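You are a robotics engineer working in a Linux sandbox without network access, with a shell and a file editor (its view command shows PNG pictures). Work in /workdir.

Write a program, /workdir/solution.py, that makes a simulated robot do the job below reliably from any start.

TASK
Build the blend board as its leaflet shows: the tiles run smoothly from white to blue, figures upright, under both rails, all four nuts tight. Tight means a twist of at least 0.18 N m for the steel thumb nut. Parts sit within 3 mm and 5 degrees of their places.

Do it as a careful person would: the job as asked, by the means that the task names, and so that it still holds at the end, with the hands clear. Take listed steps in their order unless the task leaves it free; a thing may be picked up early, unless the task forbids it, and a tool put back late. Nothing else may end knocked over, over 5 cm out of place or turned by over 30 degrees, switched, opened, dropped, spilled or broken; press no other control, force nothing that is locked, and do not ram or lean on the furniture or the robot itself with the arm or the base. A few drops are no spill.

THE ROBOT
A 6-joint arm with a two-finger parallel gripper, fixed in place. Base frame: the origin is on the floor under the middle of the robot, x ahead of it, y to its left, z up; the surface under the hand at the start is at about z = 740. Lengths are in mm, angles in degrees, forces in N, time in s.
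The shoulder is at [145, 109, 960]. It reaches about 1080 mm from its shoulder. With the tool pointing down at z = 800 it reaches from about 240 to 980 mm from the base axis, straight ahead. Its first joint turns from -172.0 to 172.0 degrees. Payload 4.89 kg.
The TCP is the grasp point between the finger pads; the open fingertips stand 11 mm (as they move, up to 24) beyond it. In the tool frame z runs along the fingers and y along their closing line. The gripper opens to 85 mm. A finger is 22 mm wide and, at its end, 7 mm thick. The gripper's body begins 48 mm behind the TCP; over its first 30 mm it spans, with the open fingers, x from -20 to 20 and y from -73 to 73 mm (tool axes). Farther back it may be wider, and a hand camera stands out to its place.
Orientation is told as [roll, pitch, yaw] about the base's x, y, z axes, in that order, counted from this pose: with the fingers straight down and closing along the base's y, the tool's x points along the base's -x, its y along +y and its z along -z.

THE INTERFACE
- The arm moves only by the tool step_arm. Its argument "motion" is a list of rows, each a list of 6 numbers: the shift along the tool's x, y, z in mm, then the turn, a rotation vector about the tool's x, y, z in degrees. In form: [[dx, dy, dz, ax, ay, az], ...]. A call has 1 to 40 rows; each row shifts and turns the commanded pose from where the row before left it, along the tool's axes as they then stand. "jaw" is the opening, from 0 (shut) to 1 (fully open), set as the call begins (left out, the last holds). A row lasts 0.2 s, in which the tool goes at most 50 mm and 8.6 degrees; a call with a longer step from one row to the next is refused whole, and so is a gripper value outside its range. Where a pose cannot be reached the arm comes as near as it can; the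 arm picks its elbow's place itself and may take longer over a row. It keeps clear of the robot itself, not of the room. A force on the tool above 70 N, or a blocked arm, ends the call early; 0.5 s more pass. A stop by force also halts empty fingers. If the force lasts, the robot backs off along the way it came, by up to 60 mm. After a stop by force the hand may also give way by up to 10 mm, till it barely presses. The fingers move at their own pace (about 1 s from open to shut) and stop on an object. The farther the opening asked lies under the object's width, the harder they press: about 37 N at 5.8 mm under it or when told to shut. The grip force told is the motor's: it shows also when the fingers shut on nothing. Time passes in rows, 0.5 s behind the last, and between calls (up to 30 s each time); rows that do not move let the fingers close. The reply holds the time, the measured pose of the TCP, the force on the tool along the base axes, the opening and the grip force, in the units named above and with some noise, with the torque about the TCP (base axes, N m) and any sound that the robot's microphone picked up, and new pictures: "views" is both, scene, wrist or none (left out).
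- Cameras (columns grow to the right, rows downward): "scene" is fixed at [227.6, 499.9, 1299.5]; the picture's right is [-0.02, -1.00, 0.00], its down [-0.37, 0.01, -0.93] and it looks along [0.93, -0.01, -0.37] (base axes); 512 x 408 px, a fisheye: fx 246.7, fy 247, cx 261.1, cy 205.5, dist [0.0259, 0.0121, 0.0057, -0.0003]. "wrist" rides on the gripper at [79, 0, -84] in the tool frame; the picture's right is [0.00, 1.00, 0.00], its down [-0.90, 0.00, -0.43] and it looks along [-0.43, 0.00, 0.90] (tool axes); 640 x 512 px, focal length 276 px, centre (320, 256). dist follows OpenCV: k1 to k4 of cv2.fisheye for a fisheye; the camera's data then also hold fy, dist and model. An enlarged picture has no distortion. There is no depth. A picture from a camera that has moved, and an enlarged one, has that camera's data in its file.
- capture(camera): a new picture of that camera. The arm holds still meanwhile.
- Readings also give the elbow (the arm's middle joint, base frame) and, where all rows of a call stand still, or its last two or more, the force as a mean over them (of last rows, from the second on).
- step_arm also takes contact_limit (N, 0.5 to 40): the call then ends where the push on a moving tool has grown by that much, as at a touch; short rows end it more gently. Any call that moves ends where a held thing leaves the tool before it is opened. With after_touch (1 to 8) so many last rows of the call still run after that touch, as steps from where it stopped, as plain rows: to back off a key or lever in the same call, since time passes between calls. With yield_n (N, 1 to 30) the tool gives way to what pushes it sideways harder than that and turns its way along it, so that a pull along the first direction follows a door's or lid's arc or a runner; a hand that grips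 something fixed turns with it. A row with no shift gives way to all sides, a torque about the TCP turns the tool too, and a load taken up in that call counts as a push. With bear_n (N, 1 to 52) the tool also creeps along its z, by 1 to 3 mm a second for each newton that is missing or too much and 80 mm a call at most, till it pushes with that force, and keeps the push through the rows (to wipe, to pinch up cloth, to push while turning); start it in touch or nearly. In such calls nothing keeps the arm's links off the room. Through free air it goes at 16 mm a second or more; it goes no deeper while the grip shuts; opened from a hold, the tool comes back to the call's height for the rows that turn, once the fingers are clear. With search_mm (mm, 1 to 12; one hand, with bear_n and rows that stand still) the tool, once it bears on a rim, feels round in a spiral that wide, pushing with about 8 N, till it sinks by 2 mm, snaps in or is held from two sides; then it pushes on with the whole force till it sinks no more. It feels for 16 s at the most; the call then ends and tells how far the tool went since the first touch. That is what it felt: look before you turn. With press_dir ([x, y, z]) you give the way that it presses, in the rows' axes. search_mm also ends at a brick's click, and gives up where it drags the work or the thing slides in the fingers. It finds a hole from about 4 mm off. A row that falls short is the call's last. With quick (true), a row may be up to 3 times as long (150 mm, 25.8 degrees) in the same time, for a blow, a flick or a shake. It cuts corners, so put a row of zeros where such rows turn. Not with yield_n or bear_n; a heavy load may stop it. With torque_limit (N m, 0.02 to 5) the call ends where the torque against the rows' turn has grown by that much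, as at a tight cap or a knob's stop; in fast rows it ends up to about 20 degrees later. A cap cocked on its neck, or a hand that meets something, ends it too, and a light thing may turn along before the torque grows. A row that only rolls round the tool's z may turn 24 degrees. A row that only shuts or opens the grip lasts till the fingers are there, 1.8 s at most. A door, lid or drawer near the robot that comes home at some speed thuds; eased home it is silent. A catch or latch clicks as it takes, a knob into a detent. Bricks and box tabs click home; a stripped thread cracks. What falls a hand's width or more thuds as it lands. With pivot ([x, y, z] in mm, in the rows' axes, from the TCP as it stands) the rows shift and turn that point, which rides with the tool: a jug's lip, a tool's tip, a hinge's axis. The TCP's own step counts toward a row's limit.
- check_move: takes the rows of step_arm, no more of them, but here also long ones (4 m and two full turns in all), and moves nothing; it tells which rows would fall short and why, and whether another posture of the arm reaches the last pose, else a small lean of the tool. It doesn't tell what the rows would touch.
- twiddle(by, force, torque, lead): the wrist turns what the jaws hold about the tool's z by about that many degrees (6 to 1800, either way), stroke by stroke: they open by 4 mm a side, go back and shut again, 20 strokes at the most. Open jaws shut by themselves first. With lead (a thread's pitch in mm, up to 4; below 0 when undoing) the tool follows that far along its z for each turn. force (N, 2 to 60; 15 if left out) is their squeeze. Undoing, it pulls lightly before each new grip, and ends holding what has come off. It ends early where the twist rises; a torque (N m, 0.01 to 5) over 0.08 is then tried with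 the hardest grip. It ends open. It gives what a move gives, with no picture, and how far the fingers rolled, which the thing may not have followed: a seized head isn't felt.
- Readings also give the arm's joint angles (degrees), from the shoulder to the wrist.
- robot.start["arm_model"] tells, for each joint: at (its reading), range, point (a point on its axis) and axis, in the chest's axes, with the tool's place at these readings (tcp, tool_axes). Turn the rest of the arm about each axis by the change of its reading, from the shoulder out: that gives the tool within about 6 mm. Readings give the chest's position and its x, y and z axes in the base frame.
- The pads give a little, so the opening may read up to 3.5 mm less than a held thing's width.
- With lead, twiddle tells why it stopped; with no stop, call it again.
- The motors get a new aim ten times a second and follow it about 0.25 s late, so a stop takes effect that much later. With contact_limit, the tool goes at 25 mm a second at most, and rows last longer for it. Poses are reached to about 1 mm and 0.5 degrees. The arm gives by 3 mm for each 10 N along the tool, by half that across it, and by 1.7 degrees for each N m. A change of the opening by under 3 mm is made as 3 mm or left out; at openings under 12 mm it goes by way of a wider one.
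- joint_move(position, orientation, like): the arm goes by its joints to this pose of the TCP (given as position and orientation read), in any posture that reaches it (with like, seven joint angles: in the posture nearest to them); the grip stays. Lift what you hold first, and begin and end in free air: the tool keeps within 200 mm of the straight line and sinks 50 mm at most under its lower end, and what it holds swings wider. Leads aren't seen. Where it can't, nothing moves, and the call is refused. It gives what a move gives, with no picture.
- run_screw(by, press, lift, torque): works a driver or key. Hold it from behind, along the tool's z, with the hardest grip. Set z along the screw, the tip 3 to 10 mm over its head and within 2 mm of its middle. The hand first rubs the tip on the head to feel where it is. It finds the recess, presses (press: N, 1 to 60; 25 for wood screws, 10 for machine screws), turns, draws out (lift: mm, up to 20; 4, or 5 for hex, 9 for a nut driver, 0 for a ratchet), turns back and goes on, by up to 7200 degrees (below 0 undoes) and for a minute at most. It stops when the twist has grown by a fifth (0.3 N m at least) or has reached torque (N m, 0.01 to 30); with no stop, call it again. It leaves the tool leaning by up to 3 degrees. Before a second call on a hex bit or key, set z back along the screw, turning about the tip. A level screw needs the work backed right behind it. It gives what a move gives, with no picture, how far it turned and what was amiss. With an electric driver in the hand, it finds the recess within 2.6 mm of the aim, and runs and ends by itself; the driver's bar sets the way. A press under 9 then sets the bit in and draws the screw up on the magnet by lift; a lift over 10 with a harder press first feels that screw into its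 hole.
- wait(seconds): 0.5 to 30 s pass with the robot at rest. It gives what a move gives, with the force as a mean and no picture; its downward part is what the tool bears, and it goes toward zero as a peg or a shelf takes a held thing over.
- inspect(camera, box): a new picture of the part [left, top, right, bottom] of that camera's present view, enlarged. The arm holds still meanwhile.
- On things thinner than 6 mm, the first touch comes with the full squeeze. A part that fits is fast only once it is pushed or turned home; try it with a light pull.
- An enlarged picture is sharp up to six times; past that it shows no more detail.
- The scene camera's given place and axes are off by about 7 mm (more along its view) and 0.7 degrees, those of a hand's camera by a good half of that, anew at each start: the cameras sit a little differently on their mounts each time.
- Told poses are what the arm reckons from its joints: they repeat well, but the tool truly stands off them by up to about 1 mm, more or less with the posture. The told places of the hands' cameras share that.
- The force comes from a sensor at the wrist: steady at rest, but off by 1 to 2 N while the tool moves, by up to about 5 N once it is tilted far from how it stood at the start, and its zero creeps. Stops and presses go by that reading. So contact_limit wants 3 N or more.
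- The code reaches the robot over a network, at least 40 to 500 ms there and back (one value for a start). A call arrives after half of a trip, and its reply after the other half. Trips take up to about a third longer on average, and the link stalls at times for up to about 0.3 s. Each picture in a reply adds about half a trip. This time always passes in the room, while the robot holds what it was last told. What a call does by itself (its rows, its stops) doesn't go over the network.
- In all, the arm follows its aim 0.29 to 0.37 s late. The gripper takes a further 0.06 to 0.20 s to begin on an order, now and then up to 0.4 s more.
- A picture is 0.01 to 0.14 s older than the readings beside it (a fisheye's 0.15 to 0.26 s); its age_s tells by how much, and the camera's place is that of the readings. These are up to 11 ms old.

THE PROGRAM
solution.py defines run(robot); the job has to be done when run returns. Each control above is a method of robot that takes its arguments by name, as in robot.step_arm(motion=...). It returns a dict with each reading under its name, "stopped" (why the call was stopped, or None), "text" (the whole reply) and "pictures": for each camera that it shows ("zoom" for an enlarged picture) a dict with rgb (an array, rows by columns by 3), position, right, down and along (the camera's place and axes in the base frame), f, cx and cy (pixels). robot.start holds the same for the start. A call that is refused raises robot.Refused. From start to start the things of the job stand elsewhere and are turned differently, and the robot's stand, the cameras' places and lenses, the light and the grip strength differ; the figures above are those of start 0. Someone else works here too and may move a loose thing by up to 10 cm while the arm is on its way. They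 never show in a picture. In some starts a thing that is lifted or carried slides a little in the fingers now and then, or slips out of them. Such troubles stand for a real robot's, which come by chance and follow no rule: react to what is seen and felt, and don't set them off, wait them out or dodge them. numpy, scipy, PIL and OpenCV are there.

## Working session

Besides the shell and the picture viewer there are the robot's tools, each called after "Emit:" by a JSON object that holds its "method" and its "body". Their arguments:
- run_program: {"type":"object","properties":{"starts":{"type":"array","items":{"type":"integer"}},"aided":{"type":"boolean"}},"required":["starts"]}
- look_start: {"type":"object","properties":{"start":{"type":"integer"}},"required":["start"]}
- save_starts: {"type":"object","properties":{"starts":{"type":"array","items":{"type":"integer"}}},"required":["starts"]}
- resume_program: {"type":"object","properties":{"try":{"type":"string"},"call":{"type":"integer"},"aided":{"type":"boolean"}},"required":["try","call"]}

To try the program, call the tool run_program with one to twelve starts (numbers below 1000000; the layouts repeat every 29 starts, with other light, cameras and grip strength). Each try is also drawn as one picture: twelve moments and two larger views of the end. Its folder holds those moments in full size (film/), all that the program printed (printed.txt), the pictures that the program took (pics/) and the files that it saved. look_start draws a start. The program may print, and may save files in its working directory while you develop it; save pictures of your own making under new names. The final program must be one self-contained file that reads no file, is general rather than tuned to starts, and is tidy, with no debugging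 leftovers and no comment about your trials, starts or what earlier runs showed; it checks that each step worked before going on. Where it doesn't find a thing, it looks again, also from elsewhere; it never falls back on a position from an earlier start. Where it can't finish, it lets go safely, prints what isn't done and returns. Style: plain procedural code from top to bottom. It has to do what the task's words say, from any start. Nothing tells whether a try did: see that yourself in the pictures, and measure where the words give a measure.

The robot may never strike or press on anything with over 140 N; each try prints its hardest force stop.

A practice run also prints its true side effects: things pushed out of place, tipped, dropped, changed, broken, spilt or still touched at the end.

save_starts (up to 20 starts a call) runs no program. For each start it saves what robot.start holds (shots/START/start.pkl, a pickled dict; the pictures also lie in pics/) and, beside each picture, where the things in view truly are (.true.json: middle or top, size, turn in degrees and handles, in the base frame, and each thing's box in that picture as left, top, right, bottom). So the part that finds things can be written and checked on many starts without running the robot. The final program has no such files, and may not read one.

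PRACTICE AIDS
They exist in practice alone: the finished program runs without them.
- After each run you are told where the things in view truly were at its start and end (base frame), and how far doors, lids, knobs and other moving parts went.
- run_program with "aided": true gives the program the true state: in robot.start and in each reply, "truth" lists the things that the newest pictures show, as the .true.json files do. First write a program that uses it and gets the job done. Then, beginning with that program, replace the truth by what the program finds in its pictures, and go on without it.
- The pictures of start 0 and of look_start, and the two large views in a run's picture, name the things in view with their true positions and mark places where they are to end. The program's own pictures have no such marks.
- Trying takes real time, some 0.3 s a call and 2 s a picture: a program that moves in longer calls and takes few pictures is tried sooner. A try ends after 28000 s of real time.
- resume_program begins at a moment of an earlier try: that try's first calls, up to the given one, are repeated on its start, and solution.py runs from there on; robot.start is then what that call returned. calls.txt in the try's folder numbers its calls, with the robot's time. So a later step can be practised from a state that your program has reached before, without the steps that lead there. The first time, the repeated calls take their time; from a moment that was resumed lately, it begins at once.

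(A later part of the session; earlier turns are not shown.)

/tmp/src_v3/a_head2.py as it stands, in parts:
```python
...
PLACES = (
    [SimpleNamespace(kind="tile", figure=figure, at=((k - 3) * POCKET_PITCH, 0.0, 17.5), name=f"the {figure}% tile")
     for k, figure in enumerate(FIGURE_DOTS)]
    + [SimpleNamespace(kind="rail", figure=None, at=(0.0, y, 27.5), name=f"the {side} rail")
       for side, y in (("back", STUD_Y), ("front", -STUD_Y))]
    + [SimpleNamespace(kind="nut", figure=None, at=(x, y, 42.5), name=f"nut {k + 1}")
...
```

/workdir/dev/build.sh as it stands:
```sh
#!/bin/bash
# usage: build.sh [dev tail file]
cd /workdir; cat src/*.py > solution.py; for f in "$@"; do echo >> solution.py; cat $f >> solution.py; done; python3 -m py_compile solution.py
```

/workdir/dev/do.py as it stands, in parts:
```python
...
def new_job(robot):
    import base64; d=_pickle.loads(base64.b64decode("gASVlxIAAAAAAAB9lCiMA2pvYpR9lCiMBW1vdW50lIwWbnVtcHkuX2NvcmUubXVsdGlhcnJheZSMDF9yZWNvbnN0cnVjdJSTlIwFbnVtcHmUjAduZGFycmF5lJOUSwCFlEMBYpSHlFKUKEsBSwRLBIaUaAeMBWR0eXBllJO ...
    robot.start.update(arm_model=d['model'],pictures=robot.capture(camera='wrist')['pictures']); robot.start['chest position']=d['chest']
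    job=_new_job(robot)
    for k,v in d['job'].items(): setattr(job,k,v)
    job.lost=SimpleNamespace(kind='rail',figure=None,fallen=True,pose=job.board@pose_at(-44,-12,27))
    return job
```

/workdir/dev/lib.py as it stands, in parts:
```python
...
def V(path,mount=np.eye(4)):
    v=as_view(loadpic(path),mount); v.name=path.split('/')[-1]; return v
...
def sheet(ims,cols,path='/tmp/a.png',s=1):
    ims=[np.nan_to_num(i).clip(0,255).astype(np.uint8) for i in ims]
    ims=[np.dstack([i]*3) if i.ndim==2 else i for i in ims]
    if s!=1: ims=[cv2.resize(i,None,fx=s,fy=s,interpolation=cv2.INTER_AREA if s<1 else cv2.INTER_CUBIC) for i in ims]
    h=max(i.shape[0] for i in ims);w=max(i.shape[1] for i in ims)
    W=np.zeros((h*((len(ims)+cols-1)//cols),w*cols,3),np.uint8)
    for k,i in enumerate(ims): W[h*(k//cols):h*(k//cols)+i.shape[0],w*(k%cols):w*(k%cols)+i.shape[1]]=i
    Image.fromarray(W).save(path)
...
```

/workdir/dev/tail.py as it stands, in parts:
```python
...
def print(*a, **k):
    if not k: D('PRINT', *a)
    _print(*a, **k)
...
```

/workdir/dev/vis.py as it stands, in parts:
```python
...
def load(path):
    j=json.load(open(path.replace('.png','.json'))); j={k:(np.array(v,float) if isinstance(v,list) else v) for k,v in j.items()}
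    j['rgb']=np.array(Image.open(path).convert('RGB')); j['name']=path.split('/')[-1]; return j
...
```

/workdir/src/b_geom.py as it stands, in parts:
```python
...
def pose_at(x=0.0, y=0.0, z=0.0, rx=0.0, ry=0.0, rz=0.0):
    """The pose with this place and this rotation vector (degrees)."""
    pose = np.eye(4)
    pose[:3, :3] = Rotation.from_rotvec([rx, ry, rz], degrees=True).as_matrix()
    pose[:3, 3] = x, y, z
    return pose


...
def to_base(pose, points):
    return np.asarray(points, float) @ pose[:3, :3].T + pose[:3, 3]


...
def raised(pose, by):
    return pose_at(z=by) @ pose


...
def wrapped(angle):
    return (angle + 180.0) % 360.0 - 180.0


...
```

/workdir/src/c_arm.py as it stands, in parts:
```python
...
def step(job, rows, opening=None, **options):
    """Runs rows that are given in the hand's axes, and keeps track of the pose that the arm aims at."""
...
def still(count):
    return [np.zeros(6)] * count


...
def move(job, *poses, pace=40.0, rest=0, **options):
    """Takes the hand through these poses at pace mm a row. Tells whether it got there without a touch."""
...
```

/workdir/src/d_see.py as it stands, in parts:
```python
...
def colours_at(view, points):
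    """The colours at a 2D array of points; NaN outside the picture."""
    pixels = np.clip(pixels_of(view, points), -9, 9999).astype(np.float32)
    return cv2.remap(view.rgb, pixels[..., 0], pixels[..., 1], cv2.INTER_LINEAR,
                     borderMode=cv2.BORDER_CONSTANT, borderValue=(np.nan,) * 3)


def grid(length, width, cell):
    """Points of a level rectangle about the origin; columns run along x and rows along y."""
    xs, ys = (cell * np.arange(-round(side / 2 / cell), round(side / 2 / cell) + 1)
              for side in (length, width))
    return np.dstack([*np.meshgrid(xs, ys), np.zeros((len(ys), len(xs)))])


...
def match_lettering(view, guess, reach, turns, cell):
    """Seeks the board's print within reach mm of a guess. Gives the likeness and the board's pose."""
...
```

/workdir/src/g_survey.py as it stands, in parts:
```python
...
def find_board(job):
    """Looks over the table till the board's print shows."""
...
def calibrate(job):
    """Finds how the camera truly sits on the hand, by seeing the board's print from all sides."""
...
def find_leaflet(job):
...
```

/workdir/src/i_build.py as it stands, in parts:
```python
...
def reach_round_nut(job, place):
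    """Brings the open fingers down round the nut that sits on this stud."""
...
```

Emit:
{"method": "run_program", "body": {"starts": [1001,1002,1003,1004,1005,1006,1007,1008,1009,1010,1011,1012]}}

```text
start 1001: the program ran to its end; ended at 1784 s after 609 calls; force stops 0; side effects: none; picture: runs/022_start1001/film.png
truly, at the start (base frame, mm): blend board middle [857.0, -167.0, 772.0], turned -91.0 degrees; canvas tile middle [863.0, -515.0, 749.0], turned 80.0 degrees; canvas tile middle [635.0, -129.0, 749.0], turned -28.0 degrees; canvas tile middle [639.0, -504.0, 749.0], turned 6.0 degrees; canvas tile middle [696.0, 183.0, 749.0], turned -24.0 degrees; canvas tile middle [747.0, -414.0, 749.0], turned 88.0 degrees; canvas tile middle [658.0, 66.0, 749.0], turned -62.0 degrees; canvas tile middle [997.0, 192.0, 749.0], turned 89.0 degrees; clamp rail middle [976.0, -135.0, 745.0], turned -87.0 degrees; clamp rail middle [750.0, -160.0, 745.0], turned -90.0 degrees; steel thumb nut middle [699.0, -106.0, 747.0], turned -165.0 degrees; steel thumb nut middle [626.0, -235.0, 747.0], turned -134.0 degrees; steel thumb nut middle [667.0, -354.0, 747.0], turned -92.0 degrees
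truly, at the end (base frame, mm): blend board middle [856.0, -166.0, 772.0], turned -91.0 degrees; canvas tile middle [864.0, -26.0, 771.0], turned -91.0 degrees; canvas tile middle [864.0, -73.0, 771.0], turned -91.0 degrees; canvas tile middle [863.0, -120.0, 771.0], turned -91.0 degrees; canvas tile middle [863.0, -167.0, 771.0], turned -91.0 degrees; canvas tile middle [862.0, -213.0, 771.0], turned -91.0 degrees; canvas tile middle [862.0, -261.0, 771.0], turned -91.0 degrees; canvas tile middle [862.0, -307.0, 771.0], turned -91.0 degrees; clamp rail middle [900.0, -167.0, 785.0], turned -91.0 degrees; clamp rail middle [828.0, -166.0, 785.0], turned -91.0 degrees; steel thumb nut middle [901.0, 15.0, 798.0], turned -15.0 degrees; steel thumb nut middle [829.0, 16.0, 798.0], turned -168.0 degrees; steel thumb nut middle [825.0, -348.0, 798.0], turned -126.0 degrees; steel thumb nut middle [897.0, -349.0, 798.0], turned -69.0 degrees; blend board leaflet middle [1138.0, -178.0, 873.0], turned -85.0 degrees
lay the 5% tile: the tile is not where it was
nut 1 holds a twist of 0.28 N m.
nut 2 holds a twist of 0.26 N m.
nut 3 holds a twist of 0.27 N m.
nut 4 holds a twist of 0.26 N m.
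The blend board is built.

start 1002: the program ran to its end; ended at 1771 s after 641 calls; force stops 0; side effects: none; picture: runs/022_start1002/film.png
truly, at the start (base frame, mm): blend board middle [847.0, -19.0, 772.0], turned -90.0 degrees; canvas tile middle [751.0, -320.0, 749.0], turned -130.0 degrees; canvas tile middle [1036.0, 95.0, 749.0], turned -9.0 degrees; canvas tile middle [604.0, -219.0, 749.0], turned 127.0 degrees; canvas tile middle [679.0, 292.0, 749.0], turned -1.0 degrees; canvas tile middle [1016.0, -283.0, 749.0], turned -71.0 degrees; canvas tile middle [858.0, 246.0, 749.0], turned 160.0 degrees; canvas tile middle [1025.0, 294.0, 749.0], turned -108.0 degrees; clamp rail middle [974.0, -30.0, 745.0], turned -92.0 degrees; clamp rail middle [750.0, -13.0, 745.0], turned -90.0 degrees; steel thumb nut middle [738.0, 227.0, 747.0], turned -23.0 degrees; steel thumb nut middle [935.0, 298.0, 747.0], turned 28.0 degrees; steel thumb nut middle [658.0, -118.0, 747.0], turned -63.0 degrees; steel thumb nut middle [885.0, -323.0, 747.0], turned -101.0 degrees
truly, at the end (base frame, mm): blend board middle [847.0, -18.0, 772.0], turned -90.0 degrees; canvas tile middle [854.0, 123.0, 771.0], turned -90.0 degrees; canvas tile middle [854.0, 76.0, 771.0], turned -90.0 degrees; canvas tile middle [854.0, 29.0, 771.0], turned -90.0 degrees; canvas tile middle [853.0, -19.0, 771.0], turned -90.0 degrees; canvas tile middle [853.0, -66.0, 771.0], turned -91.0 degrees; canvas tile middle [854.0, -113.0, 771.0], turned -91.0 degrees; canvas tile middle [853.0, -160.0, 771.0], turned -90.0 degrees; clamp rail middle [890.0, -18.0, 785.0], turned -91.0 degrees; clamp rail middle [818.0, -18.0, 785.0], turned -90.0 degrees; steel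 thumb nut middle [819.0, 164.0, 798.0], turned -131.0 degrees; steel thumb nut middle [891.0, 163.0, 798.0], turned 12.0 degrees; steel thumb nut middle [817.0, -200.0, 798.0], turned -66.0 degrees; steel thumb nut middle [889.0, -201.0, 798.0], turned -92.0 degrees; blend board leaflet middle [1179.0, -10.0, 873.0], turned -90.0 degrees
lay the 95% tile: the tile is not in the fingers
nut 1 holds a twist of 0.29 N m.
nut 2 holds a twist of 0.25 N m.
nut 3 holds a twist of 0.26 N m.
nut 4 holds a twist of 0.23 N m.
The blend board is built.

start 1003: the program ran to its end; ended at 1798 s after 543 calls; force stops 0; side effects: none; picture: runs/022_start1003/film.png
truly, at the start (base frame, mm): blend board middle [658.0, -137.0, 772.0], turned -93.0 degrees; canvas tile middle [523.0, -431.0, 749.0], turned 93.0 degrees; canvas tile middle [455.0, -18.0, 749.0], turned -65.0 degrees; canvas tile middle [791.0, -502.0, 749.0], turned 139.0 degrees; canvas tile middle [679.0, 178.0, 749.0], turned 154.0 degrees; canvas tile middle [666.0, -456.0, 749.0], turned -50.0 degrees; canvas tile middle [900.0, 72.0, 749.0], turned -23.0 degrees; canvas tile middle [340.0, 106.0, 749.0], turned 167.0 degrees; clamp rail middle [778.0, -142.0, 745.0], turned -91.0 degrees; clamp rail middle [550.0, -160.0, 745.0], turned -90.0 degrees; steel thumb nut middle [461.0, 91.0, 747.0], turned -32.0 degrees; steel thumb nut middle [666.0, 97.0, 747.0], turned 3.0 degrees; steel thumb nut middle [490.0, -207.0, 747.0], turned 131.0 degrees; steel thumb nut middle [598.0, -442.0, 747.0], turned -89.0 degrees
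truly, at the end (base frame, mm): blend board middle [657.0, -137.0, 772.0], turned -93.0 degrees; canvas tile middle [671.0, 4.0, 771.0], turned -93.0 degrees; canvas tile middle [669.0, -44.0, 771.0], turned -93.0 degrees; canvas tile middle [666.0, -90.0, 771.0], turned -93.0 degrees; canvas tile middle [664.0, -137.0, 771.0], turned -93.0 degrees; canvas tile middle [661.0, -185.0, 771.0], turned -93.0 degrees; canvas tile middle [659.0, -231.0, 771.0], turned -93.0 degrees; canvas tile middle [657.0, -278.0, 771.0], turned -93.0 degrees; clamp rail middle [700.0, -139.0, 785.0], turned -93.0 degrees; clamp rail middle [628.0, -135.0, 785.0], turned -93.0 degrees; steel thumb nut middle [638.0, 46.0, 798.0], turned -48.0 degrees; steel thumb nut middle [710.0, 43.0, 798.0], turned -84.0 degrees; steel thumb nut middle [619.0, -317.0, 798.0], turned 134.0 degrees; steel thumb nut middle [691.0, -321.0, 798.0], turned 119.0 degrees; blend board leaflet middle [946.0, -228.0, 873.0], turned -98.0 degrees
lay the 5% tile: the tile is not where it was
lay the 50% tile: the tile is not in the fingers
nut 1 holds a twist of 0.25 N m.
nut 2 holds a twist of 0.25 N m.
nut 3 holds a twist of 0.27 N m.
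nut 4 holds a twist of 0.33 N m.
The blend board is built.

start 1004: the program ran to its end; ended at 1618 s after 535 calls; force stops 0; side effects: none; picture: runs/022_start1004/film.png
truly, at the start (base frame, mm): blend board middle [813.0, 38.0, 772.0], turned -96.0 degrees; canvas tile middle [494.0, -80.0, 749.0], turned 31.0 degrees; canvas tile middle [769.0, 311.0, 749.0], turned -105.0 degrees; canvas tile middle [731.0, -275.0, 749.0], turned -117.0 degrees; canvas tile middle [888.0, 293.0, 749.0], turned 113.0 degrees; canvas tile middle [602.0, -111.0, 749.0], turned 70.0 degrees; canvas tile middle [641.0, 328.0, 749.0], turned 32.0 degrees; canvas tile middle [996.0, 307.0, 749.0], turned 28.0 degrees; clamp rail middle [959.0, 12.0, 745.0], turned -84.0 degrees; clamp rail middle [700.0, 40.0, 745.0], turned -90.0 degrees; steel thumb nut middle [555.0, 346.0, 747.0], turned 177.0 degrees; steel thumb nut middle [480.0, 278.0, 747.0], turned -164.0 degrees; steel thumb nut middle [624.0, 19.0, 747.0], turned -82.0 degrees; steel thumb nut middle [844.0, -275.0, 747.0], turned 132.0 degrees
truly, at the end (base frame, mm): blend board middle [812.0, 39.0, 772.0], turned -96.0 degrees; canvas tile middle [834.0, 178.0, 771.0], turned -96.0 degrees; canvas tile middle [829.0, 132.0, 771.0], turned -96.0 degrees; canvas tile middle [824.0, 85.0, 771.0], turned -96.0 degrees; canvas tile middle [819.0, 38.0, 771.0], turned -96.0 degrees; canvas tile middle [814.0, -9.0, 771.0], turned -96.0 degrees; canvas tile middle [810.0, -56.0, 771.0], turned -96.0 degrees; canvas tile middle [805.0, -103.0, 771.0], turned -96.0 degrees; clamp rail middle [855.0, 34.0, 785.0], turned -96.0 degrees; clamp rail middle [783.0, 41.0, 785.0], turned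 -96.0 degrees; steel thumb nut middle [802.0, 223.0, 798.0], turned 125.0 degrees; steel thumb nut middle [765.0, -140.0, 798.0], turned 152.0 degrees; steel thumb nut middle [874.0, 215.0, 798.0], turned -98.0 degrees; steel thumb nut middle [837.0, -147.0, 798.0], turned 129.0 degrees; blend board leaflet middle [1116.0, -18.0, 873.0], turned -93.0 degrees
nut 1 holds a twist of 0.29 N m.
nut 2 holds a twist of 0.26 N m.
nut 3 holds a twist of 0.27 N m.
nut 4 holds a twist of 0.28 N m.
The blend board is built.

start 1005: the program ran to its end; ended at 1800 s after 638 calls; force stops 0; side effects: none; picture: runs/022_start1005/film.png
truly, at the start (base frame, mm): blend board middle [857.0, -121.0, 772.0], turned -84.0 degrees; canvas tile middle [890.0, -388.0, 749.0], turned -89.0 degrees; canvas tile middle [1049.0, 217.0, 749.0], turned -141.0 degrees; canvas tile middle [679.0, -426.0, 749.0], turned -140.0 degrees; canvas tile middle [699.0, 211.0, 749.0], turned 17.0 degrees; canvas tile middle [1037.0, -157.0, 749.0], turned 5.0 degrees; canvas tile middle [658.0, -67.0, 749.0], turned -58.0 degrees; canvas tile middle [865.0, 164.0, 749.0], turned -92.0 degrees; clamp rail middle [980.0, -110.0, 745.0], turned -90.0 degrees; clamp rail middle [740.0, -94.0, 745.0], turned 90.0 degrees; steel thumb nut middle [829.0, 238.0, 747.0], turned 179.0 degrees; steel thumb nut middle [702.0, -336.0, 747.0], turned 59.0 degrees; steel thumb nut middle [667.0, -143.0, 747.0], turned -78.0 degrees
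truly, at the end (base frame, mm): blend board middle [856.0, -121.0, 772.0], turned -84.0 degrees; canvas tile middle [849.0, 20.0, 771.0], turned -84.0 degrees; canvas tile middle [854.0, -26.0, 771.0], turned -84.0 degrees; canvas tile middle [859.0, -73.0, 771.0], turned -84.0 degrees; canvas tile middle [864.0, -121.0, 771.0], turned -84.0 degrees; canvas tile middle [868.0, -167.0, 771.0], turned -84.0 degrees; canvas tile middle [873.0, -214.0, 771.0], turned -84.0 degrees; canvas tile middle [878.0, -261.0, 771.0], turned -84.0 degrees; clamp rail middle [900.0, -117.0, 785.0], turned -84.0 degrees; clamp rail middle [828.0, -124.0, 785.0], turned 96.0 degrees; steel thumb nut middle [881.0, 64.0, 798.0], turned 151.0 degrees; steel thumb nut middle [846.0, -305.0, 798.0], turned -1.0 degrees; steel thumb nut middle [918.0, -298.0, 798.0], turned -99.0 degrees; steel thumb nut middle [809.0, 57.0, 798.0], turned -68.0 degrees; blend board leaflet middle [1179.0, -110.0, 873.0], turned -90.0 degrees
nut 1 holds a twist of 0.22 N m.
nut 2 holds a twist of 0.25 N m.
nut 3 holds a twist of 0.27 N m.
nut 4 holds a twist of 0.23 N m.
The blend board is built.

start 1006: the program ran to its end; ended at 1724 s after 565 calls; force stops 0; side effects: none; picture: runs/022_start1006/film.png
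truly, at the start (base frame, mm): blend board middle [815.0, -39.0, 772.0], turned -90.0 degrees; canvas tile middle [976.0, -406.0, 749.0], turned -13.0 degrees; canvas tile middle [708.0, 221.0, 749.0], turned -83.0 degrees; canvas tile middle [832.0, -384.0, 749.0], turned -91.0 degrees; canvas tile middle [882.0, 247.0, 749.0], turned 125.0 degrees; canvas tile middle [493.0, -274.0, 749.0], turned -18.0 degrees; canvas tile middle [557.0, 274.0, 749.0], turned -34.0 degrees; canvas tile middle [985.0, 183.0, 749.0], turned 50.0 degrees; clamp rail middle [927.0, -103.0, 745.0], turned -93.0 degrees; clamp rail middle [637.0, -35.0, 745.0], turned 96.0 degrees; steel thumb nut middle [780.0, 212.0, 747.0], turned -114.0 degrees; steel thumb nut middle [873.0, -304.0, 747.0], turned 106.0 degrees; steel thumb nut middle [666.0, -311.0, 747.0], turned -56.0 degrees; blue pot lid middle [705.0, -486.0, 746.0], turned -90.0 degrees; teal paint pot middle [705.0, -558.0, 762.0], turned -90.0 degrees
truly, at the end (base frame, mm): blend board middle [814.0, -38.0, 772.0], turned -90.0 degrees; canvas tile middle [820.0, 102.0, 771.0], turned -89.0 degrees; canvas tile middle [820.0, 56.0, 771.0], turned -90.0 degrees; canvas tile middle [821.0, 9.0, 771.0], turned -89.0 degrees; canvas tile middle [821.0, -38.0, 771.0], turned -89.0 degrees; canvas tile middle [821.0, -86.0, 771.0], turned -90.0 degrees; canvas tile middle [822.0, -133.0, 771.0], turned -90.0 degrees; canvas tile middle [822.0, -180.0, 771.0], turned -90.0 degrees; clamp rail middle [858.0, -38.0, 785.0], turned -89.0 degrees; clamp rail middle [785.0, -38.0, 785.0], turned 90.0 degrees; steel thumb nut middle [784.0, 143.0, 798.0], turned 103.0 degrees; steel thumb nut middle [856.0, 144.0, 798.0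], turned 119.0 degrees; steel thumb nut middle [859.0, -220.0, 798.0], turned -43.0 degrees; steel thumb nut middle [787.0, -221.0, 798.0], turned -35.0 degrees; blend board leaflet middle [1100.0, -94.0, 873.0], turned -95.0 degrees
nut 1 holds a twist of 0.28 N m.
nut 2 holds a twist of 0.28 N m.
nut 3 holds a twist of 0.35 N m.
nut 4 holds a twist of 0.27 N m.
The blend board is built.

start 1007: the program ran to its end; ended at 1569 s after 552 calls; force stops 0; side effects: none; picture: runs/022_start1007/film.png
truly, at the start (base frame, mm): blend board middle [831.0, -16.0, 772.0], turned -91.0 degrees; canvas tile middle [967.0, -338.0, 749.0], turned -44.0 degrees; canvas tile middle [754.0, 234.0, 749.0], turned -61.0 degrees; canvas tile middle [684.0, -356.0, 749.0], turned -16.0 degrees; canvas tile middle [712.0, 317.0, 749.0], turned -12.0 degrees; canvas tile middle [610.0, -255.0, 749.0], turned -42.0 degrees; canvas tile middle [525.0, 110.0, 749.0], turned -127.0 degrees; canvas tile middle [928.0, 240.0, 749.0], turned 44.0 degrees; clamp rail middle [936.0, -72.0, 745.0], turned -89.0 degrees; clamp rail middle [694.0, -13.0, 745.0], turned -89.0 degrees; steel thumb nut middle [548.0, 325.0, 747.0], turned -155.0 degrees; steel thumb nut middle [530.0, 39.0, 747.0], turned -22.0 degrees; steel thumb nut middle [583.0, -94.0, 747.0], turned -25.0 degrees; steel thumb nut middle [789.0, -277.0, 747.0], turned 19.0 degrees
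truly, at the end (base frame, mm): blend board middle [830.0, -16.0, 772.0], turned -91.0 degrees; canvas tile middle [839.0, 125.0, 771.0], turned -91.0 degrees; canvas tile middle [839.0, 78.0, 771.0], turned -91.0 degrees; canvas tile middle [837.0, 31.0, 771.0], turned -91.0 degrees; canvas tile middle [837.0, -16.0, 771.0], turned -91.0 degrees; canvas tile middle [837.0, -63.0, 771.0], turned -91.0 degrees; canvas tile middle [836.0, -110.0, 771.0], turned -91.0 degrees; canvas tile middle [835.0, -157.0, 771.0], turned -91.0 degrees; clamp rail middle [874.0, -16.0, 785.0], turned -91.0 degrees; clamp rail middle [802.0, -15.0, 785.0], turned -91.0 degrees; steel thumb nut middle [876.0, 166.0, 798.0], turned 165.0 degrees; steel thumb nut middle [804.0, 166.0, 798.0], turned -53.0 degrees; steel thumb nut middle [799.0, -197.0, 798.0], turned -48.0 degrees; steel thumb nut middle [871.0, -198.0, 798.0], turned 64.0 degrees; blend board leaflet middle [1091.0, 9.0, 873.0], turned -92.0 degrees
nut 1 holds a twist of 0.28 N m.
nut 2 holds a twist of 0.25 N m.
nut 3 holds a twist of 0.25 N m.
nut 4 holds a twist of 0.26 N m.
The blend board is built.

start 1008: the program ran to its end; ended at 1823 s after 544 calls; force stops 0; side effects: none; picture: runs/022_start1008/film.png
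truly, at the start (base frame, mm): blend board middle [850.0, -163.0, 772.0], turned -89.0 degrees; canvas tile middle [807.0, -419.0, 749.0], turned 92.0 degrees; canvas tile middle [621.0, 118.0, 749.0], turned -67.0 degrees; canvas tile middle [696.0, -435.0, 749.0], turned 0.0 degrees; canvas tile middle [638.0, -86.0, 749.0], turned 108.0 degrees; canvas tile middle [526.0, -311.0, 749.0], turned -151.0 degrees; canvas tile middle [712.0, 204.0, 749.0], turned 79.0 degrees; canvas tile middle [923.0, 158.0, 749.0], turned -54.0 degrees; clamp rail middle [987.0, -127.0, 745.0], turned 85.0 degrees; clamp rail middle [700.0, -160.0, 745.0], turned -90.0 degrees; steel thumb nut middle [744.0, 134.0, 747.0], turned 73.0 degrees; steel thumb nut middle [804.0, 131.0, 747.0], turned 166.0 degrees; steel thumb nut middle [744.0, -169.0, 747.0], turned 99.0 degrees; steel thumb nut middle [939.0, -409.0, 747.0], turned 42.0 degrees
truly, at the end (base frame, mm): blend board middle [849.0, -163.0, 772.0], turned -89.0 degrees; canvas tile middle [854.0, -21.0, 771.0], turned -89.0 degrees; canvas tile middle [855.0, -69.0, 771.0], turned -89.0 degrees; canvas tile middle [855.0, -115.0, 771.0], turned -89.0 degrees; canvas tile middle [856.0, -162.0, 771.0], turned -89.0 degrees; canvas tile middle [857.0, -209.0, 771.0], turned -89.0 degrees; canvas tile middle [857.0, -257.0, 771.0], turned -89.0 degrees; canvas tile middle [858.0, -304.0, 771.0], turned -89.0 degrees; clamp rail middle [892.0, -162.0, 785.0], turned 91.0 degrees; clamp rail middle [820.0, -163.0, 785.0], turned -89.0 degrees; steel thumb nut middle [818.0, 19.0, 798.0], turned 19.0 degrees; steel thumb nut middle [890.0, 20.0, 798.0], turned -10.0 degrees; steel thumb nut middle [823.0, -345.0,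 798.0], turned 85.0 degrees; steel thumb nut middle [895.0, -344.0, 798.0], turned -113.0 degrees; blend board leaflet middle [1129.0, -160.0, 873.0], turned -90.0 degrees
nut 1 holds a twist of 0.27 N m.
nut 2 holds a twist of 0.27 N m.
nut 3 holds a twist of 0.28 N m.
nut 4 holds a twist of 0.26 N m.
The blend board is built.

start 1009: the program ran to its end; ended at 1829 s after 685 calls; force stops 0; side effects: none; picture: runs/022_start1009/film.png
truly, at the start (base frame, mm): blend board middle [785.0, -78.0, 772.0], turned -90.0 degrees; canvas tile middle [537.0, -326.0, 749.0], turned -101.0 degrees; canvas tile middle [487.0, 180.0, 749.0], turned 68.0 degrees; canvas tile middle [924.0, -370.0, 749.0], turned -116.0 degrees; canvas tile middle [876.0, 245.0, 749.0], turned -66.0 degrees; canvas tile middle [732.0, -351.0, 749.0], turned 77.0 degrees; canvas tile middle [567.0, 230.0, 749.0], turned 13.0 degrees; canvas tile middle [742.0, 201.0, 749.0], turned 155.0 degrees; clamp rail middle [880.0, -60.0, 745.0], turned -90.0 degrees; clamp rail middle [678.0, -29.0, 745.0], turned -90.0 degrees; steel thumb nut middle [578.0, 65.0, 747.0], turned 65.0 degrees; steel thumb nut middle [580.0, -183.0, 747.0], turned 125.0 degrees; steel thumb nut middle [765.0, -417.0, 747.0], turned -35.0 degrees; blue pot lid middle [655.0, -486.0, 746.0], turned -90.0 degrees
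truly, at the end (base frame, mm): blend board middle [784.0, -77.0, 772.0], turned -90.0 degrees; canvas tile middle [792.0, 63.0, 771.0], turned -90.0 degrees; canvas tile middle [792.0, 16.0, 771.0], turned -90.0 degrees; canvas tile middle [791.0, -31.0, 771.0], turned -90.0 degrees; canvas tile middle [791.0, -78.0, 771.0], turned -90.0 degrees; canvas tile middle [790.0, -125.0, 771.0], turned -90.0 degrees; canvas tile middle [790.0, -171.0, 771.0], turned -90.0 degrees; canvas tile middle [790.0, -219.0, 771.0], turned -91.0 degrees; clamp rail middle [828.0, -78.0, 785.0], turned -90.0 degrees; clamp rail middle [756.0, -77.0, 785.0], turned -90.0 degrees; steel thumb nut middle [829.0, 104.0, 798.0], turned -7.0 degrees; steel thumb nut middle [757.0, 105.0, 798.0], turned 53.0 degrees; steel thumb nut middle [754.0, -259.0, 798.0], turned 144.0 degrees; steel thumb nut middle [826.0, -260.0, 798.0], turned -25.0 degrees; blend board leaflet middle [1025.0, -102.0, 873.0], turned -87.0 degrees
lay the back rail: the rail is not in the fingers
lay the back rail: there is no room to grip the rail
nut 1 holds a twist of 0.24 N m.
nut 2 holds a twist of 0.22 N m.
nut 3 holds a twist of 0.21 N m.
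nut 4 holds a twist of 0.20 N m.
The blend board is built.

start 1010: the program ran to its end; ended at 1754 s after 638 calls; force stops 0; side effects: none; picture: runs/022_start1010/film.png
truly, at the start (base frame, mm): blend board middle [860.0, 31.0, 772.0], turned -92.0 degrees; canvas tile middle [950.0, -282.0, 749.0], turned 161.0 degrees; canvas tile middle [907.0, 357.0, 749.0], turned -3.0 degrees; canvas tile middle [718.0, -247.0, 749.0], turned 15.0 degrees; canvas tile middle [764.0, 358.0, 749.0], turned -172.0 degrees; canvas tile middle [628.0, 63.0, 749.0], turned 18.0 degrees; canvas tile middle [649.0, 153.0, 749.0], turned -13.0 degrees; canvas tile middle [1057.0, 321.0, 749.0], turned 132.0 degrees; clamp rail middle [999.0, 62.0, 745.0], turned -95.0 degrees; clamp rail middle [744.0, 108.0, 745.0], turned -85.0 degrees; steel thumb nut middle [669.0, 290.0, 747.0], turned -66.0 degrees
truly, at the end (base frame, mm): blend board middle [859.0, 31.0, 772.0], turned -92.0 degrees; canvas tile middle [870.0, 172.0, 771.0], turned -92.0 degrees; canvas tile middle [869.0, 125.0, 771.0], turned -92.0 degrees; canvas tile middle [867.0, 78.0, 771.0], turned -92.0 degrees; canvas tile middle [866.0, 31.0, 771.0], turned -92.0 degrees; canvas tile middle [865.0, -16.0, 771.0], turned -92.0 degrees; canvas tile middle [863.0, -63.0, 771.0], turned -92.0 degrees; canvas tile middle [862.0, -109.0, 771.0], turned -92.0 degrees; clamp rail middle [903.0, 31.0, 785.0], turned -92.0 degrees; clamp rail middle [830.0, 31.0, 785.0], turned -92.0 degrees; steel thumb nut middle [908.0, 212.0, 798.0], turned -52.0 degrees; steel thumb nut middle [836.0, 214.0, 798.0], turned -99.0 degrees; steel thumb nut middle [824.0, -150.0, 798.0], turned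 134.0 degrees; steel thumb nut middle [896.0, -152.0, 798.0], turned -88.0 degrees; blend board leaflet middle [1158.0, 57.0, 873.0], turned -89.0 degrees
lay the 20% tile: the tile is not where it was
nut 1 holds a twist of 0.25 N m.
nut 2 holds a twist of 0.25 N m.
nut 3 holds a twist of 0.24 N m.
nut 4 holds a twist of 0.21 N m.
The blend board is built.

start 1011: the program ran to its end; ended at 1740 s after 623 calls; force stops 0; side effects: none; picture: runs/022_start1011/film.png
truly, at the start (base frame, mm): blend board middle [653.0, 238.0, 772.0], turned -88.0 degrees; canvas tile middle [505.0, -114.0, 749.0], turned 127.0 degrees; canvas tile middle [487.0, 372.0, 749.0], turned -9.0 degrees; canvas tile middle [461.0, 53.0, 749.0], turned 116.0 degrees; canvas tile middle [736.0, 582.0, 749.0], turned -51.0 degrees; canvas tile middle [719.0, -95.0, 749.0], turned 153.0 degrees; canvas tile middle [646.0, 531.0, 749.0], turned 101.0 degrees; canvas tile middle [476.0, 562.0, 749.0], turned 40.0 degrees; clamp rail middle [763.0, 166.0, 745.0], turned -91.0 degrees; clamp rail middle [550.0, 240.0, 745.0], turned -90.0 degrees; steel thumb nut middle [745.0, 510.0, 747.0], turned 131.0 degrees; steel thumb nut middle [501.0, 233.0, 747.0], turned -88.0 degrees; steel thumb nut middle [634.0, -129.0, 747.0], turned 141.0 degrees; teal paint pot middle [555.0, -258.0, 762.0], turned -90.0 degrees; purple paint pot middle [631.0, -258.0, 762.0], turned -90.0 degrees; blue pot lid middle [555.0, -186.0, 746.0], turned -90.0 degrees
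truly, at the end (base frame, mm): blend board middle [652.0, 239.0, 772.0], turned -87.0 degrees; canvas tile middle [653.0, 380.0, 771.0], turned -87.0 degrees; canvas tile middle [655.0, 332.0, 771.0], turned -87.0 degrees; canvas tile middle [658.0, 286.0, 771.0], turned -88.0 degrees; canvas tile middle [659.0, 239.0, 771.0], turned -87.0 degrees; canvas tile middle [661.0, 192.0, 771.0], turned -87.0 degrees; canvas tile middle [663.0, 145.0, 771.0], turned -87.0 degrees; canvas tile middle [666.0, 98.0, 771.0], turned -87.0 degrees; clamp rail middle [696.0, 241.0, 785.0], turned -87.0 degrees; clamp rail middle [624.0, 237.0, 785.0], turned -87.0 degrees; steel thumb nut middle [687.0, 423.0, 798.0], turned 76.0 degrees; steel thumb nut middle [615.0, 419.0, 798.0], turned -113.0 degrees; steel thumb nut middle [632.0, 56.0, 798.0], turned 65.0 degrees; steel thumb nut middle [704.0, 59.0, 798.0], turned -11.0 degrees; blend board leaflet middle [936.0, 303.0, 873.0], turned -88.0 degrees
lay the front rail: the rail is not in the fingers
nut 1 holds a twist of 0.23 N m.
nut 2 holds a twist of 0.25 N m.
nut 3 holds a twist of 0.27 N m.
nut 4 holds a twist of 0.25 N m.
The blend board is built.

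start 1012: the program ran to its end; ended at 1625 s after 573 calls; force stops 0; side effects: none; picture: runs/022_start1012/film.png
truly, at the start (base frame, mm): blend board middle [661.0, 274.0, 772.0], turned -44.0 degrees; canvas tile middle [677.0, -91.0, 749.0], turned -90.0 degrees; canvas tile middle [328.0, 437.0, 749.0], turned -139.0 degrees; canvas tile middle [796.0, 11.0, 749.0], turned 38.0 degrees; canvas tile middle [450.0, 474.0, 749.0], turned 114.0 degrees; canvas tile middle [554.0, 101.0, 749.0], turned -172.0 degrees; canvas tile middle [627.0, 620.0, 749.0], turned -126.0 degrees; canvas tile middle [542.0, 513.0, 749.0], turned 6.0 degrees; clamp rail middle [746.0, 358.0, 745.0], turned -52.0 degrees; clamp rail middle [555.0, 229.0, 745.0], turned -46.0 degrees; steel thumb nut middle [382.0, 298.0, 747.0], turned 41.0 degrees; steel thumb nut middle [465.0, 105.0, 747.0], turned -62.0 degrees; steel thumb nut middle [893.0, 160.0, 747.0], turned 150.0 degrees; steel thumb nut middle [653.0, 41.0, 747.0], turned 173.0 degrees
truly, at the end (base frame, mm): blend board middle [661.0, 273.0, 772.0], turned -44.0 degrees; canvas tile middle [564.0, 376.0, 771.0], turned -44.0 degrees; canvas tile middle [598.0, 343.0, 771.0], turned -44.0 degrees; canvas tile middle [632.0, 311.0, 771.0], turned -44.0 degrees; canvas tile middle [666.0, 278.0, 771.0], turned -44.0 degrees; canvas tile middle [699.0, 246.0, 771.0], turned -44.0 degrees; canvas tile middle [733.0, 213.0, 771.0], turned -44.0 degrees; canvas tile middle [767.0, 180.0, 771.0], turned -44.0 degrees; clamp rail middle [691.0, 305.0, 785.0], turned -44.0 degrees; clamp rail middle [640.0, 253.0, 785.0], turned -44.0 degrees; steel thumb nut middle [560.0, 431.0,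 798.0], turned 43.0 degrees; steel thumb nut middle [510.0, 379.0, 798.0], turned -28.0 degrees; steel thumb nut middle [821.0, 178.0, 798.0], turned 172.0 degrees; steel thumb nut middle [771.0, 126.0, 798.0], turned 7.0 degrees; blend board leaflet middle [864.0, 472.0, 873.0], turned -45.0 degrees
start nut 1: the nut is not in the fingers
nut 1 holds a twist of 0.28 N m.
nut 2 holds a twist of 0.27 N m.
nut 3 holds a twist of 0.28 N m.
nut 4 holds a twist of 0.26 N m.
The blend board is built.
```

```bash
cd /workdir; ls runs/022_start1009; tail -3 runs/022_start1009/calls.txt; cat > dev/ends.py <<'EOF'
exec(open('dev/lib.py').read())
ims=[]
for r in sorted(glob.glob(f'runs/{sys.argv[1]}_start*')):
    f=sorted(glob.glob(r+'/pics/*wrist.png'),key=lambda f:int(f.split('/')[-1].split('_')[0]))[-1]
    v=V(f); c=v.camera; d=c[:3,:3]@[0,-0.31,1]; p=c[:3,3]+d*(762-c[2,3])/d[2]
    _,b=match_lettering(v,pose_at(*p),120,range(-150,-30,2),2.5)
    ims.append(colours_at(v,to_base(raised(b,18),grid(440,170,0.9)))[::-1])
sheet(ims,3)
EOF
python3 dev/ends.py 022; grep -h twists runs/017_start20/log.txt runs/017_start9/log.txt | cut -c1-200
```

```text
calls.txt
film
film.png
pics
printed.txt
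solution.py
683 1827.0 s step_arm
684 1829.1 s step_arm
685 1829.2 s capture
539/1897  twists 0.04 [0.18 0.20 0.17 0.14 0.10 0.12 0.09 0.08 0.06 -0.03 0.04 0.13 0.17 0.22 0.21 0.23 0.20 0.20 0.17 0.08 0.12 0.09 0.07] [4.80 7.10 -0.20]
577/1947  twists 0.04 [0.20 0.18 0.16 0.13 0.11 0.10 0.09 0.07 0.06 0.04 -0.03 0.03 0.11 0.16 0.22 0.22 0.15 0.17 0.16 0.16 0.13 0.11 0.10] [1.20 1.00 0.10]
612/1991  twists 0.04 [0.19 0.20 0.18 0.15 0.13 0.12 0.08 0.09 0.07 0.03 0.03 -0.06 0.06 0.13 0.19 0.24 0.22 0.18 0.15 0.16 0.14 0.11 0.09] [0.60 0.80 -0.50]
650/2040  twists 0.04 [0.15 0.08 0.11 0.09 0.07 0.05 -0.05 0.00 0.12 0.13 0.20 0.23 0.16 0.17 0.16 0.15 0.14 0.12 0.07 0.03 0.03 0.00 -0.02] [2.60 4.30 -0.70]
688/2089  twists 0.03 [0.18 0.16 0.13 0.15 0.10 0.06 0.06 -0.00 0.05 0.10 0.18 0.21 0.22 0.22 0.21 0.17 0.17 0.16 0.15 0.11 0.08 0.07 0.05] [0.40 0.30 0.00]
502/1496  twists 0.04 [0.21 0.20 0.16 0.16 0.16 0.09 0.11 0.08 0.06 0.05 0.03 0.13 0.19 0.23 0.34] [0.20 -0.30 0.70]
520/1522  twists 0.04 [0.29 0.29 0.26] [0.80 -4.10 0.30]
550/1558  twists 0.03 [0.20 0.17 0.19 0.20 0.19 0.16 0.14 0.09 0.05 0.01 0.06 0.15 0.23 0.24 0.34] [1.70 1.00 0.60]
579/1593  twists 0.03 [0.20 0.18 0.13 0.17 0.12 0.11 0.12 0.05 -0.01 0.11 0.15 0.21 0.27 0.33] [0.60 0.00 0.40]
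```

View /tmp/a.png

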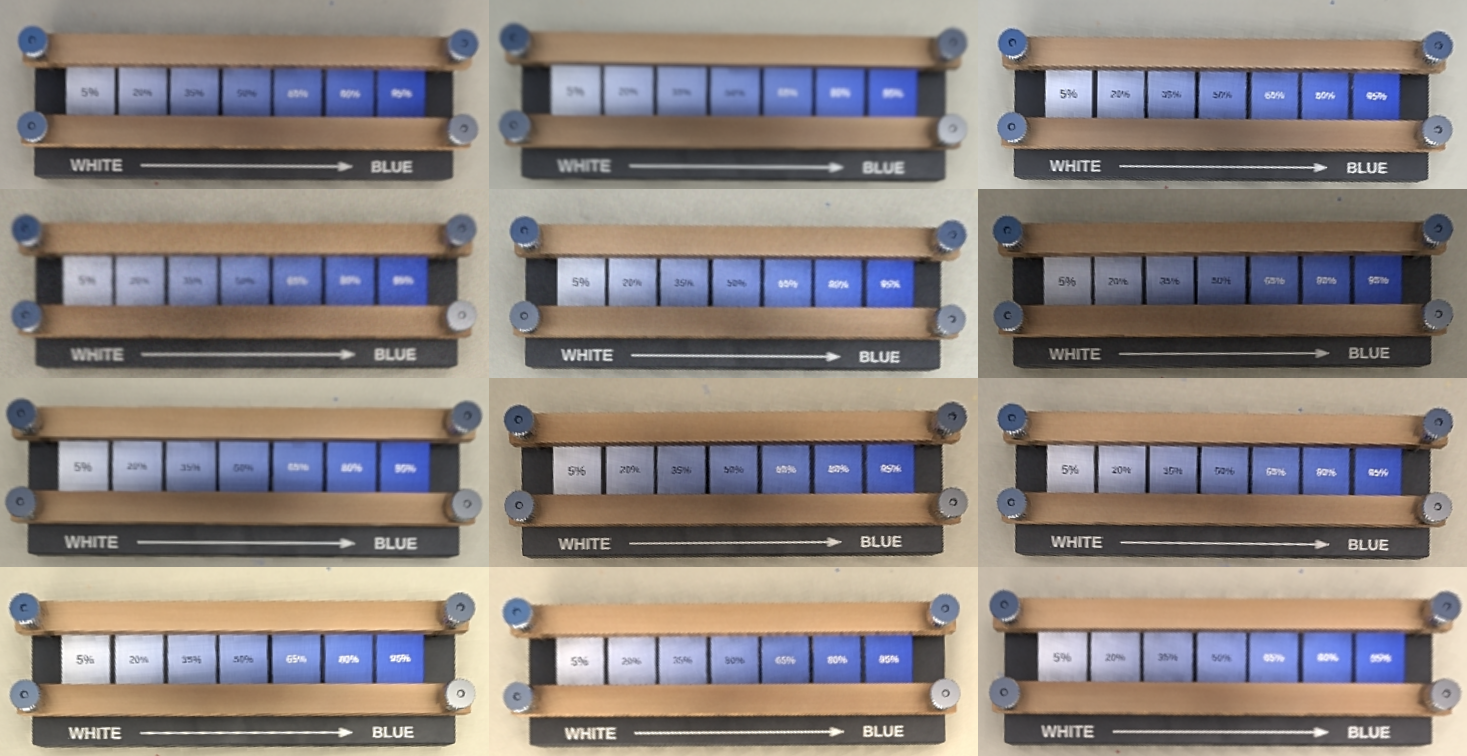

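View /workdir/runs/022_start1009/film.png

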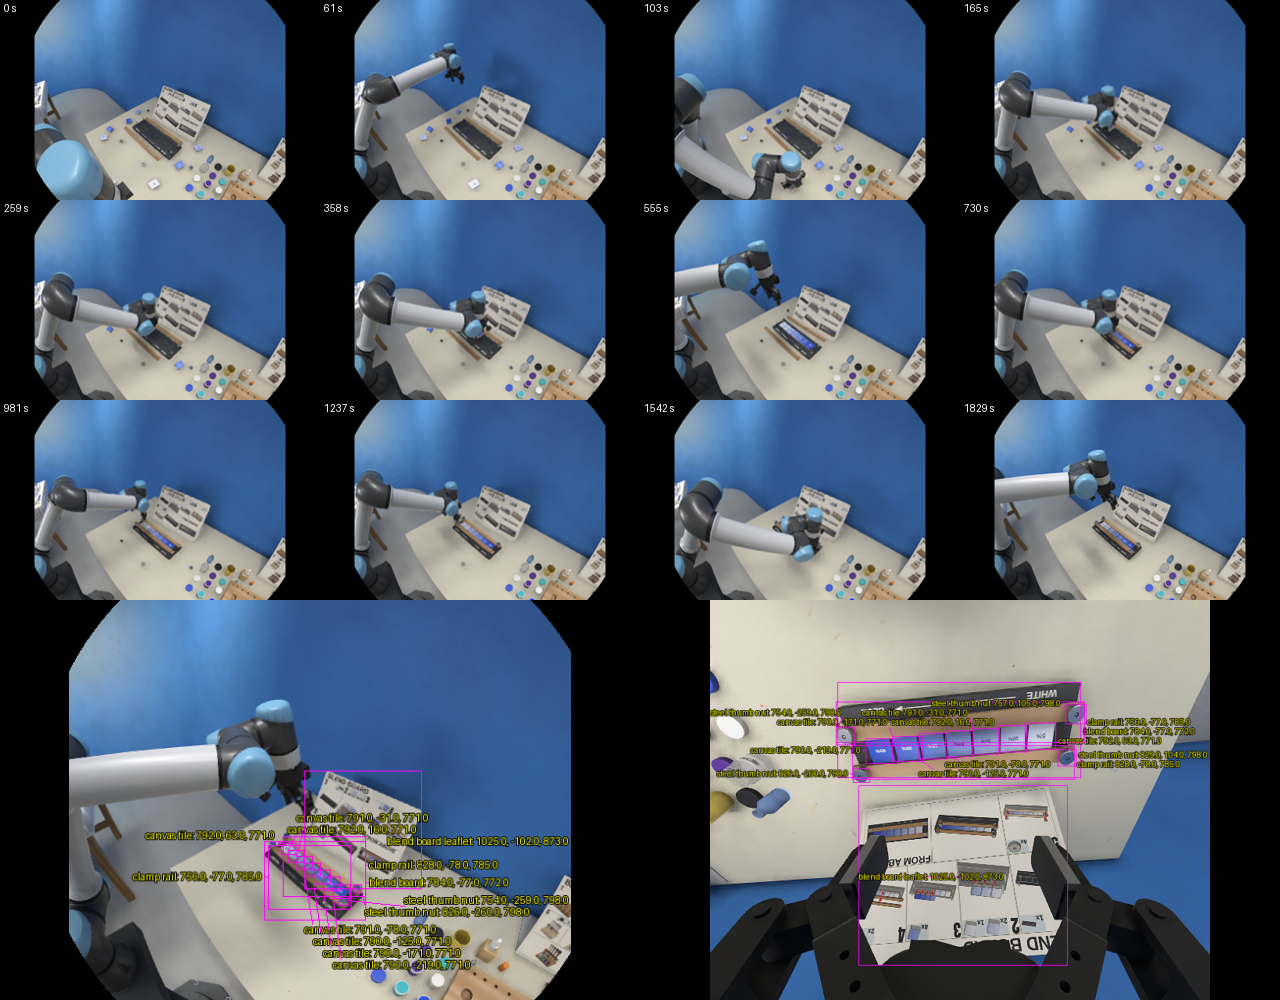

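```bash
cd /workdir; cat > dev/loosen.py <<'EOF'
KEEP=lambda s:True;DROP=0
def _run(robot):
    import base64
    d=_pickle.loads(base64.b64decode("@B@"))
    robot.start.update(arm_model=d['model'],pictures=robot.capture(camera='wrist')['pictures']); robot.start['chest position']=d['chest']
    job=new_job(robot); robot.job=job
    find_board(job); find_leaflet(job)
    job.built=[SimpleNamespace(kind=p.kind,figure=p.figure,place=p,pose=job.board@pose_at(*p.at)) for p in PLACES]
    calibrate(job); find_leaflet(job)
    def yaw(place):
        T=[t for t in robot.capture(camera='wrist')['truth'] if 'nut' in t['name']]
        return min(T,key=lambda t:np.linalg.norm(np.array(t['centre'])-to_base(job.board,place.at)))['yaw']
    for place in PLACES[-4:]:
        reach_round_nut(job,place); y0=yaw(place)
        zero=np.mean([step(job,still(1))["wrist_torque"][2] for _ in range(8)])
        g=step(job,still(6),opening=14)['grip_force']; out=[]
        for k in range(22):
            step(job,[[0,0,0,0,0,1.0 if k<12 else 2.0]])
            t=np.mean([step(job,still(1))["wrist_torque"][2] for _ in range(3)])-zero
            out.append(f'{-t:.2f}@{wrapped(yaw(place)-y0):.0f}')
        print(place.name,'grip',g,*out)
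        step(job,still(4),opening=38); move(job,raised(job.aim,40),pace=12)
EOF
ls shots/23; python3 - <<'EOF'
import pickle,base64
s=pickle.load(open('shots/23/start.pkl','rb'))
b=base64.b64encode(pickle.dumps(dict(model=s['arm_model'],chest=s['chest position']))).decode()
open('dev/do.py','w').write(open('dev/loosen.py').read().replace('@B@',b))
EOF
dev/build.sh dev/tail.py dev/do.py
```

```text
pics
start.pkl
```

Emit:
{"method": "resume_program", "body": {"try": "022_start1009", "call": 685, "aided": true}}

```text
start 1009: the program ran to its end; ended at 2321 s after 535 calls; force stops 0; side effects: none; picture: runs/023_start1009/film.png
truly, at the start (base frame, mm): blend board middle [785.0, -78.0, 772.0], turned -90.0 degrees; canvas tile middle [537.0, -326.0, 749.0], turned -101.0 degrees; canvas tile middle [487.0, 180.0, 749.0], turned 68.0 degrees; canvas tile middle [924.0, -370.0, 749.0], turned -116.0 degrees; canvas tile middle [876.0, 245.0, 749.0], turned -66.0 degrees; canvas tile middle [732.0, -351.0, 749.0], turned 77.0 degrees; canvas tile middle [567.0, 230.0, 749.0], turned 13.0 degrees; canvas tile middle [742.0, 201.0, 749.0], turned 155.0 degrees; clamp rail middle [880.0, -60.0, 745.0], turned -90.0 degrees; clamp rail middle [678.0, -29.0, 745.0], turned -90.0 degrees; steel thumb nut middle [578.0, 65.0, 747.0], turned 65.0 degrees; steel thumb nut middle [580.0, -183.0, 747.0], turned 125.0 degrees; steel thumb nut middle [765.0, -417.0, 747.0], turned -35.0 degrees; blue pot lid middle [655.0, -486.0, 746.0], turned -90.0 degrees
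truly, at the end (base frame, mm): blend board middle [784.0, -77.0, 772.0], turned -90.0 degrees; canvas tile middle [792.0, 63.0, 771.0], turned -90.0 degrees; canvas tile middle [792.0, 16.0, 771.0], turned -90.0 degrees; canvas tile middle [791.0, -31.0, 771.0], turned -90.0 degrees; canvas tile middle [790.0, -125.0, 771.0], turned -90.0 degrees; canvas tile middle [790.0, -171.0, 771.0], turned -90.0 degrees; canvas tile middle [790.0, -219.0, 771.0], turned -91.0 degrees; clamp rail middle [828.0, -78.0, 785.0], turned -90.0 degrees; clamp rail middle [756.0, -77.0, 785.0], turned -90.0 degrees; steel thumb nut middle [754.0, -259.0, 798.0], turned 165.0 degrees; steel thumb nut middle [826.0, -260.0, 798.0], turned -15.0 degrees; small retarder jar middle [807.0, -486.0, 771.0], turned -90.0 degrees; white pot lid middle [731.0, -486.0, 746.0], turned -90.0 degrees; blue pot lid middle [655.0, -486.0, 746.0], turned -90.0 degrees; small mist bottle middle [883.0, -486.0, 777.0], turned -90.0 degrees; blend board leaflet middle [1025.0, -102.0, 873.0], turned -87.0 degrees
nut 1 grip 21.9 -0.05@0 -0.04@0 -0.05@0 -0.08@0 -0.09@0 -0.04@0 0.01@1 0.02@1 0.01@1 0.01@1 0.02@2 0.04@2 0.05@3 0.03@5 0.04@7 0.03@9 0.02@11 0.03@13 0.03@15 0.02@18 0.03@20 0.03@22
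nut 2 grip 21.8 0.05@0 0.06@1 0.03@1 0.06@1 0.04@2 0.05@2 0.03@2 0.02@3 0.02@3 0.02@3 0.01@3 0.01@3 0.01@4 0.02@4 0.01@4 -0.06@4 0.01@4 0.04@4 0.06@5 0.05@6 0.05@8 0.05@10
nut 3 grip 21.7 -0.05@0 -0.04@0 -0.02@0 -0.09@0 -0.08@0 -0.02@0 0.01@0 0.02@1 0.03@1 0.04@1 0.06@2 0.06@2 0.06@4 0.05@5 0.05@8 0.04@10 0.03@12 0.04@14 0.01@16 0.03@18 0.03@20 0.04@22
nut 4 grip 21.4 0.04@1 -0.03@1 -0.01@1 -0.00@1 -0.08@1 -0.06@1 -0.03@1 0.01@1 0.01@1 0.02@1 0.06@1 0.05@2 0.07@3 0.04@5 0.04@7 0.06@9 0.03@11 0.03@13 0.04@15 0.05@17 0.04@19 0.04@21
```

```bash
cd /workdir; cat runs/018_start20/solution.py | tail -60; cat runs/018_start20/printed.txt | cut -c1-600
```

```text
import numpy as np
def run(robot):
    def show(r):
        p=np.array(r['position']);t=min([t for t in r['truth'] if 'nut' in t['name']],key=lambda t:np.linalg.norm(t['centre']-p))
        return f"{r['orientation'][2]:.0f}/{t['yaw']:.0f}/{r['wrist_torque'][2]}/{r['grip_force']:.0f}"
    Z=[[0]*6]
    def go(rows,**k): return show(robot.step_arm(motion=rows,views='wrist',**k))
    def turn(d,n): return [[0,0,0,0,0,d]]*n
    print('open',go(Z*2),go(Z*6,jaw=0.16))
    for name,d,n,jaw in (('slow',1,40,.16),('mid',8,5,.16),('fast',20,2,.16),('shut',2,20,0),('shutfast',20,2,0)):
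        o=[go(Z*3,jaw=jaw),go(turn(d,n)),go(Z*4,jaw=.45),go(turn(-20,2)),go(Z*6,jaw=.16)]
        print(name,*o)
    robot.twiddle(by=120,lead=1,torque=0.35);print('twiddle',go(Z),go(Z*6,jaw=0))
    print('undo',*[go(turn(-2,1)) for _ in range(14)])
open 2/142/0.03/0 2/142/0.1/24
slow 2/142/0.12/24 -37/141/0.13/24 -38/141/0.02/0 2/141/0.03/0 2/141/0.11/24
mid 2/141/0.09/24 -37/140/0.16/24 -38/140/0.01/0 2/140/0.03/0 2/140/0.13/24
fast 2/140/0.13/24 -38/140/0.17/24 -38/140/0.02/0 2/140/0.03/0 2/140/0.11/24
shut 2/140/0.1/24 -37/140/0.17/24 -38/140/0.01/0 2/140/0.01/0 2/140/0.1/24
shutfast 2/140/0.08/24 -38/140/0.16/24 -38/140/0.02/0 2/140/0.03/0 2/140/0.08/24
twiddle -118/139/0.03/0 -118/139/0.06/24
undo -116/139/-0.11/24 -114/139/-0.12/23 -112/140/-0.2/24 -110/140/-0.2/24 -108/140/-0.18/23 -106/141/-0.14/24 -104/141/-0.14/24 -102/141/-0.17/24 -100/141/-0.11/24 -98/141/-0.09/24 -96/142/-0.07/24 -94/142/-0.04/24 -92/142/-0.02/24 -90/142/-0.01/24
```

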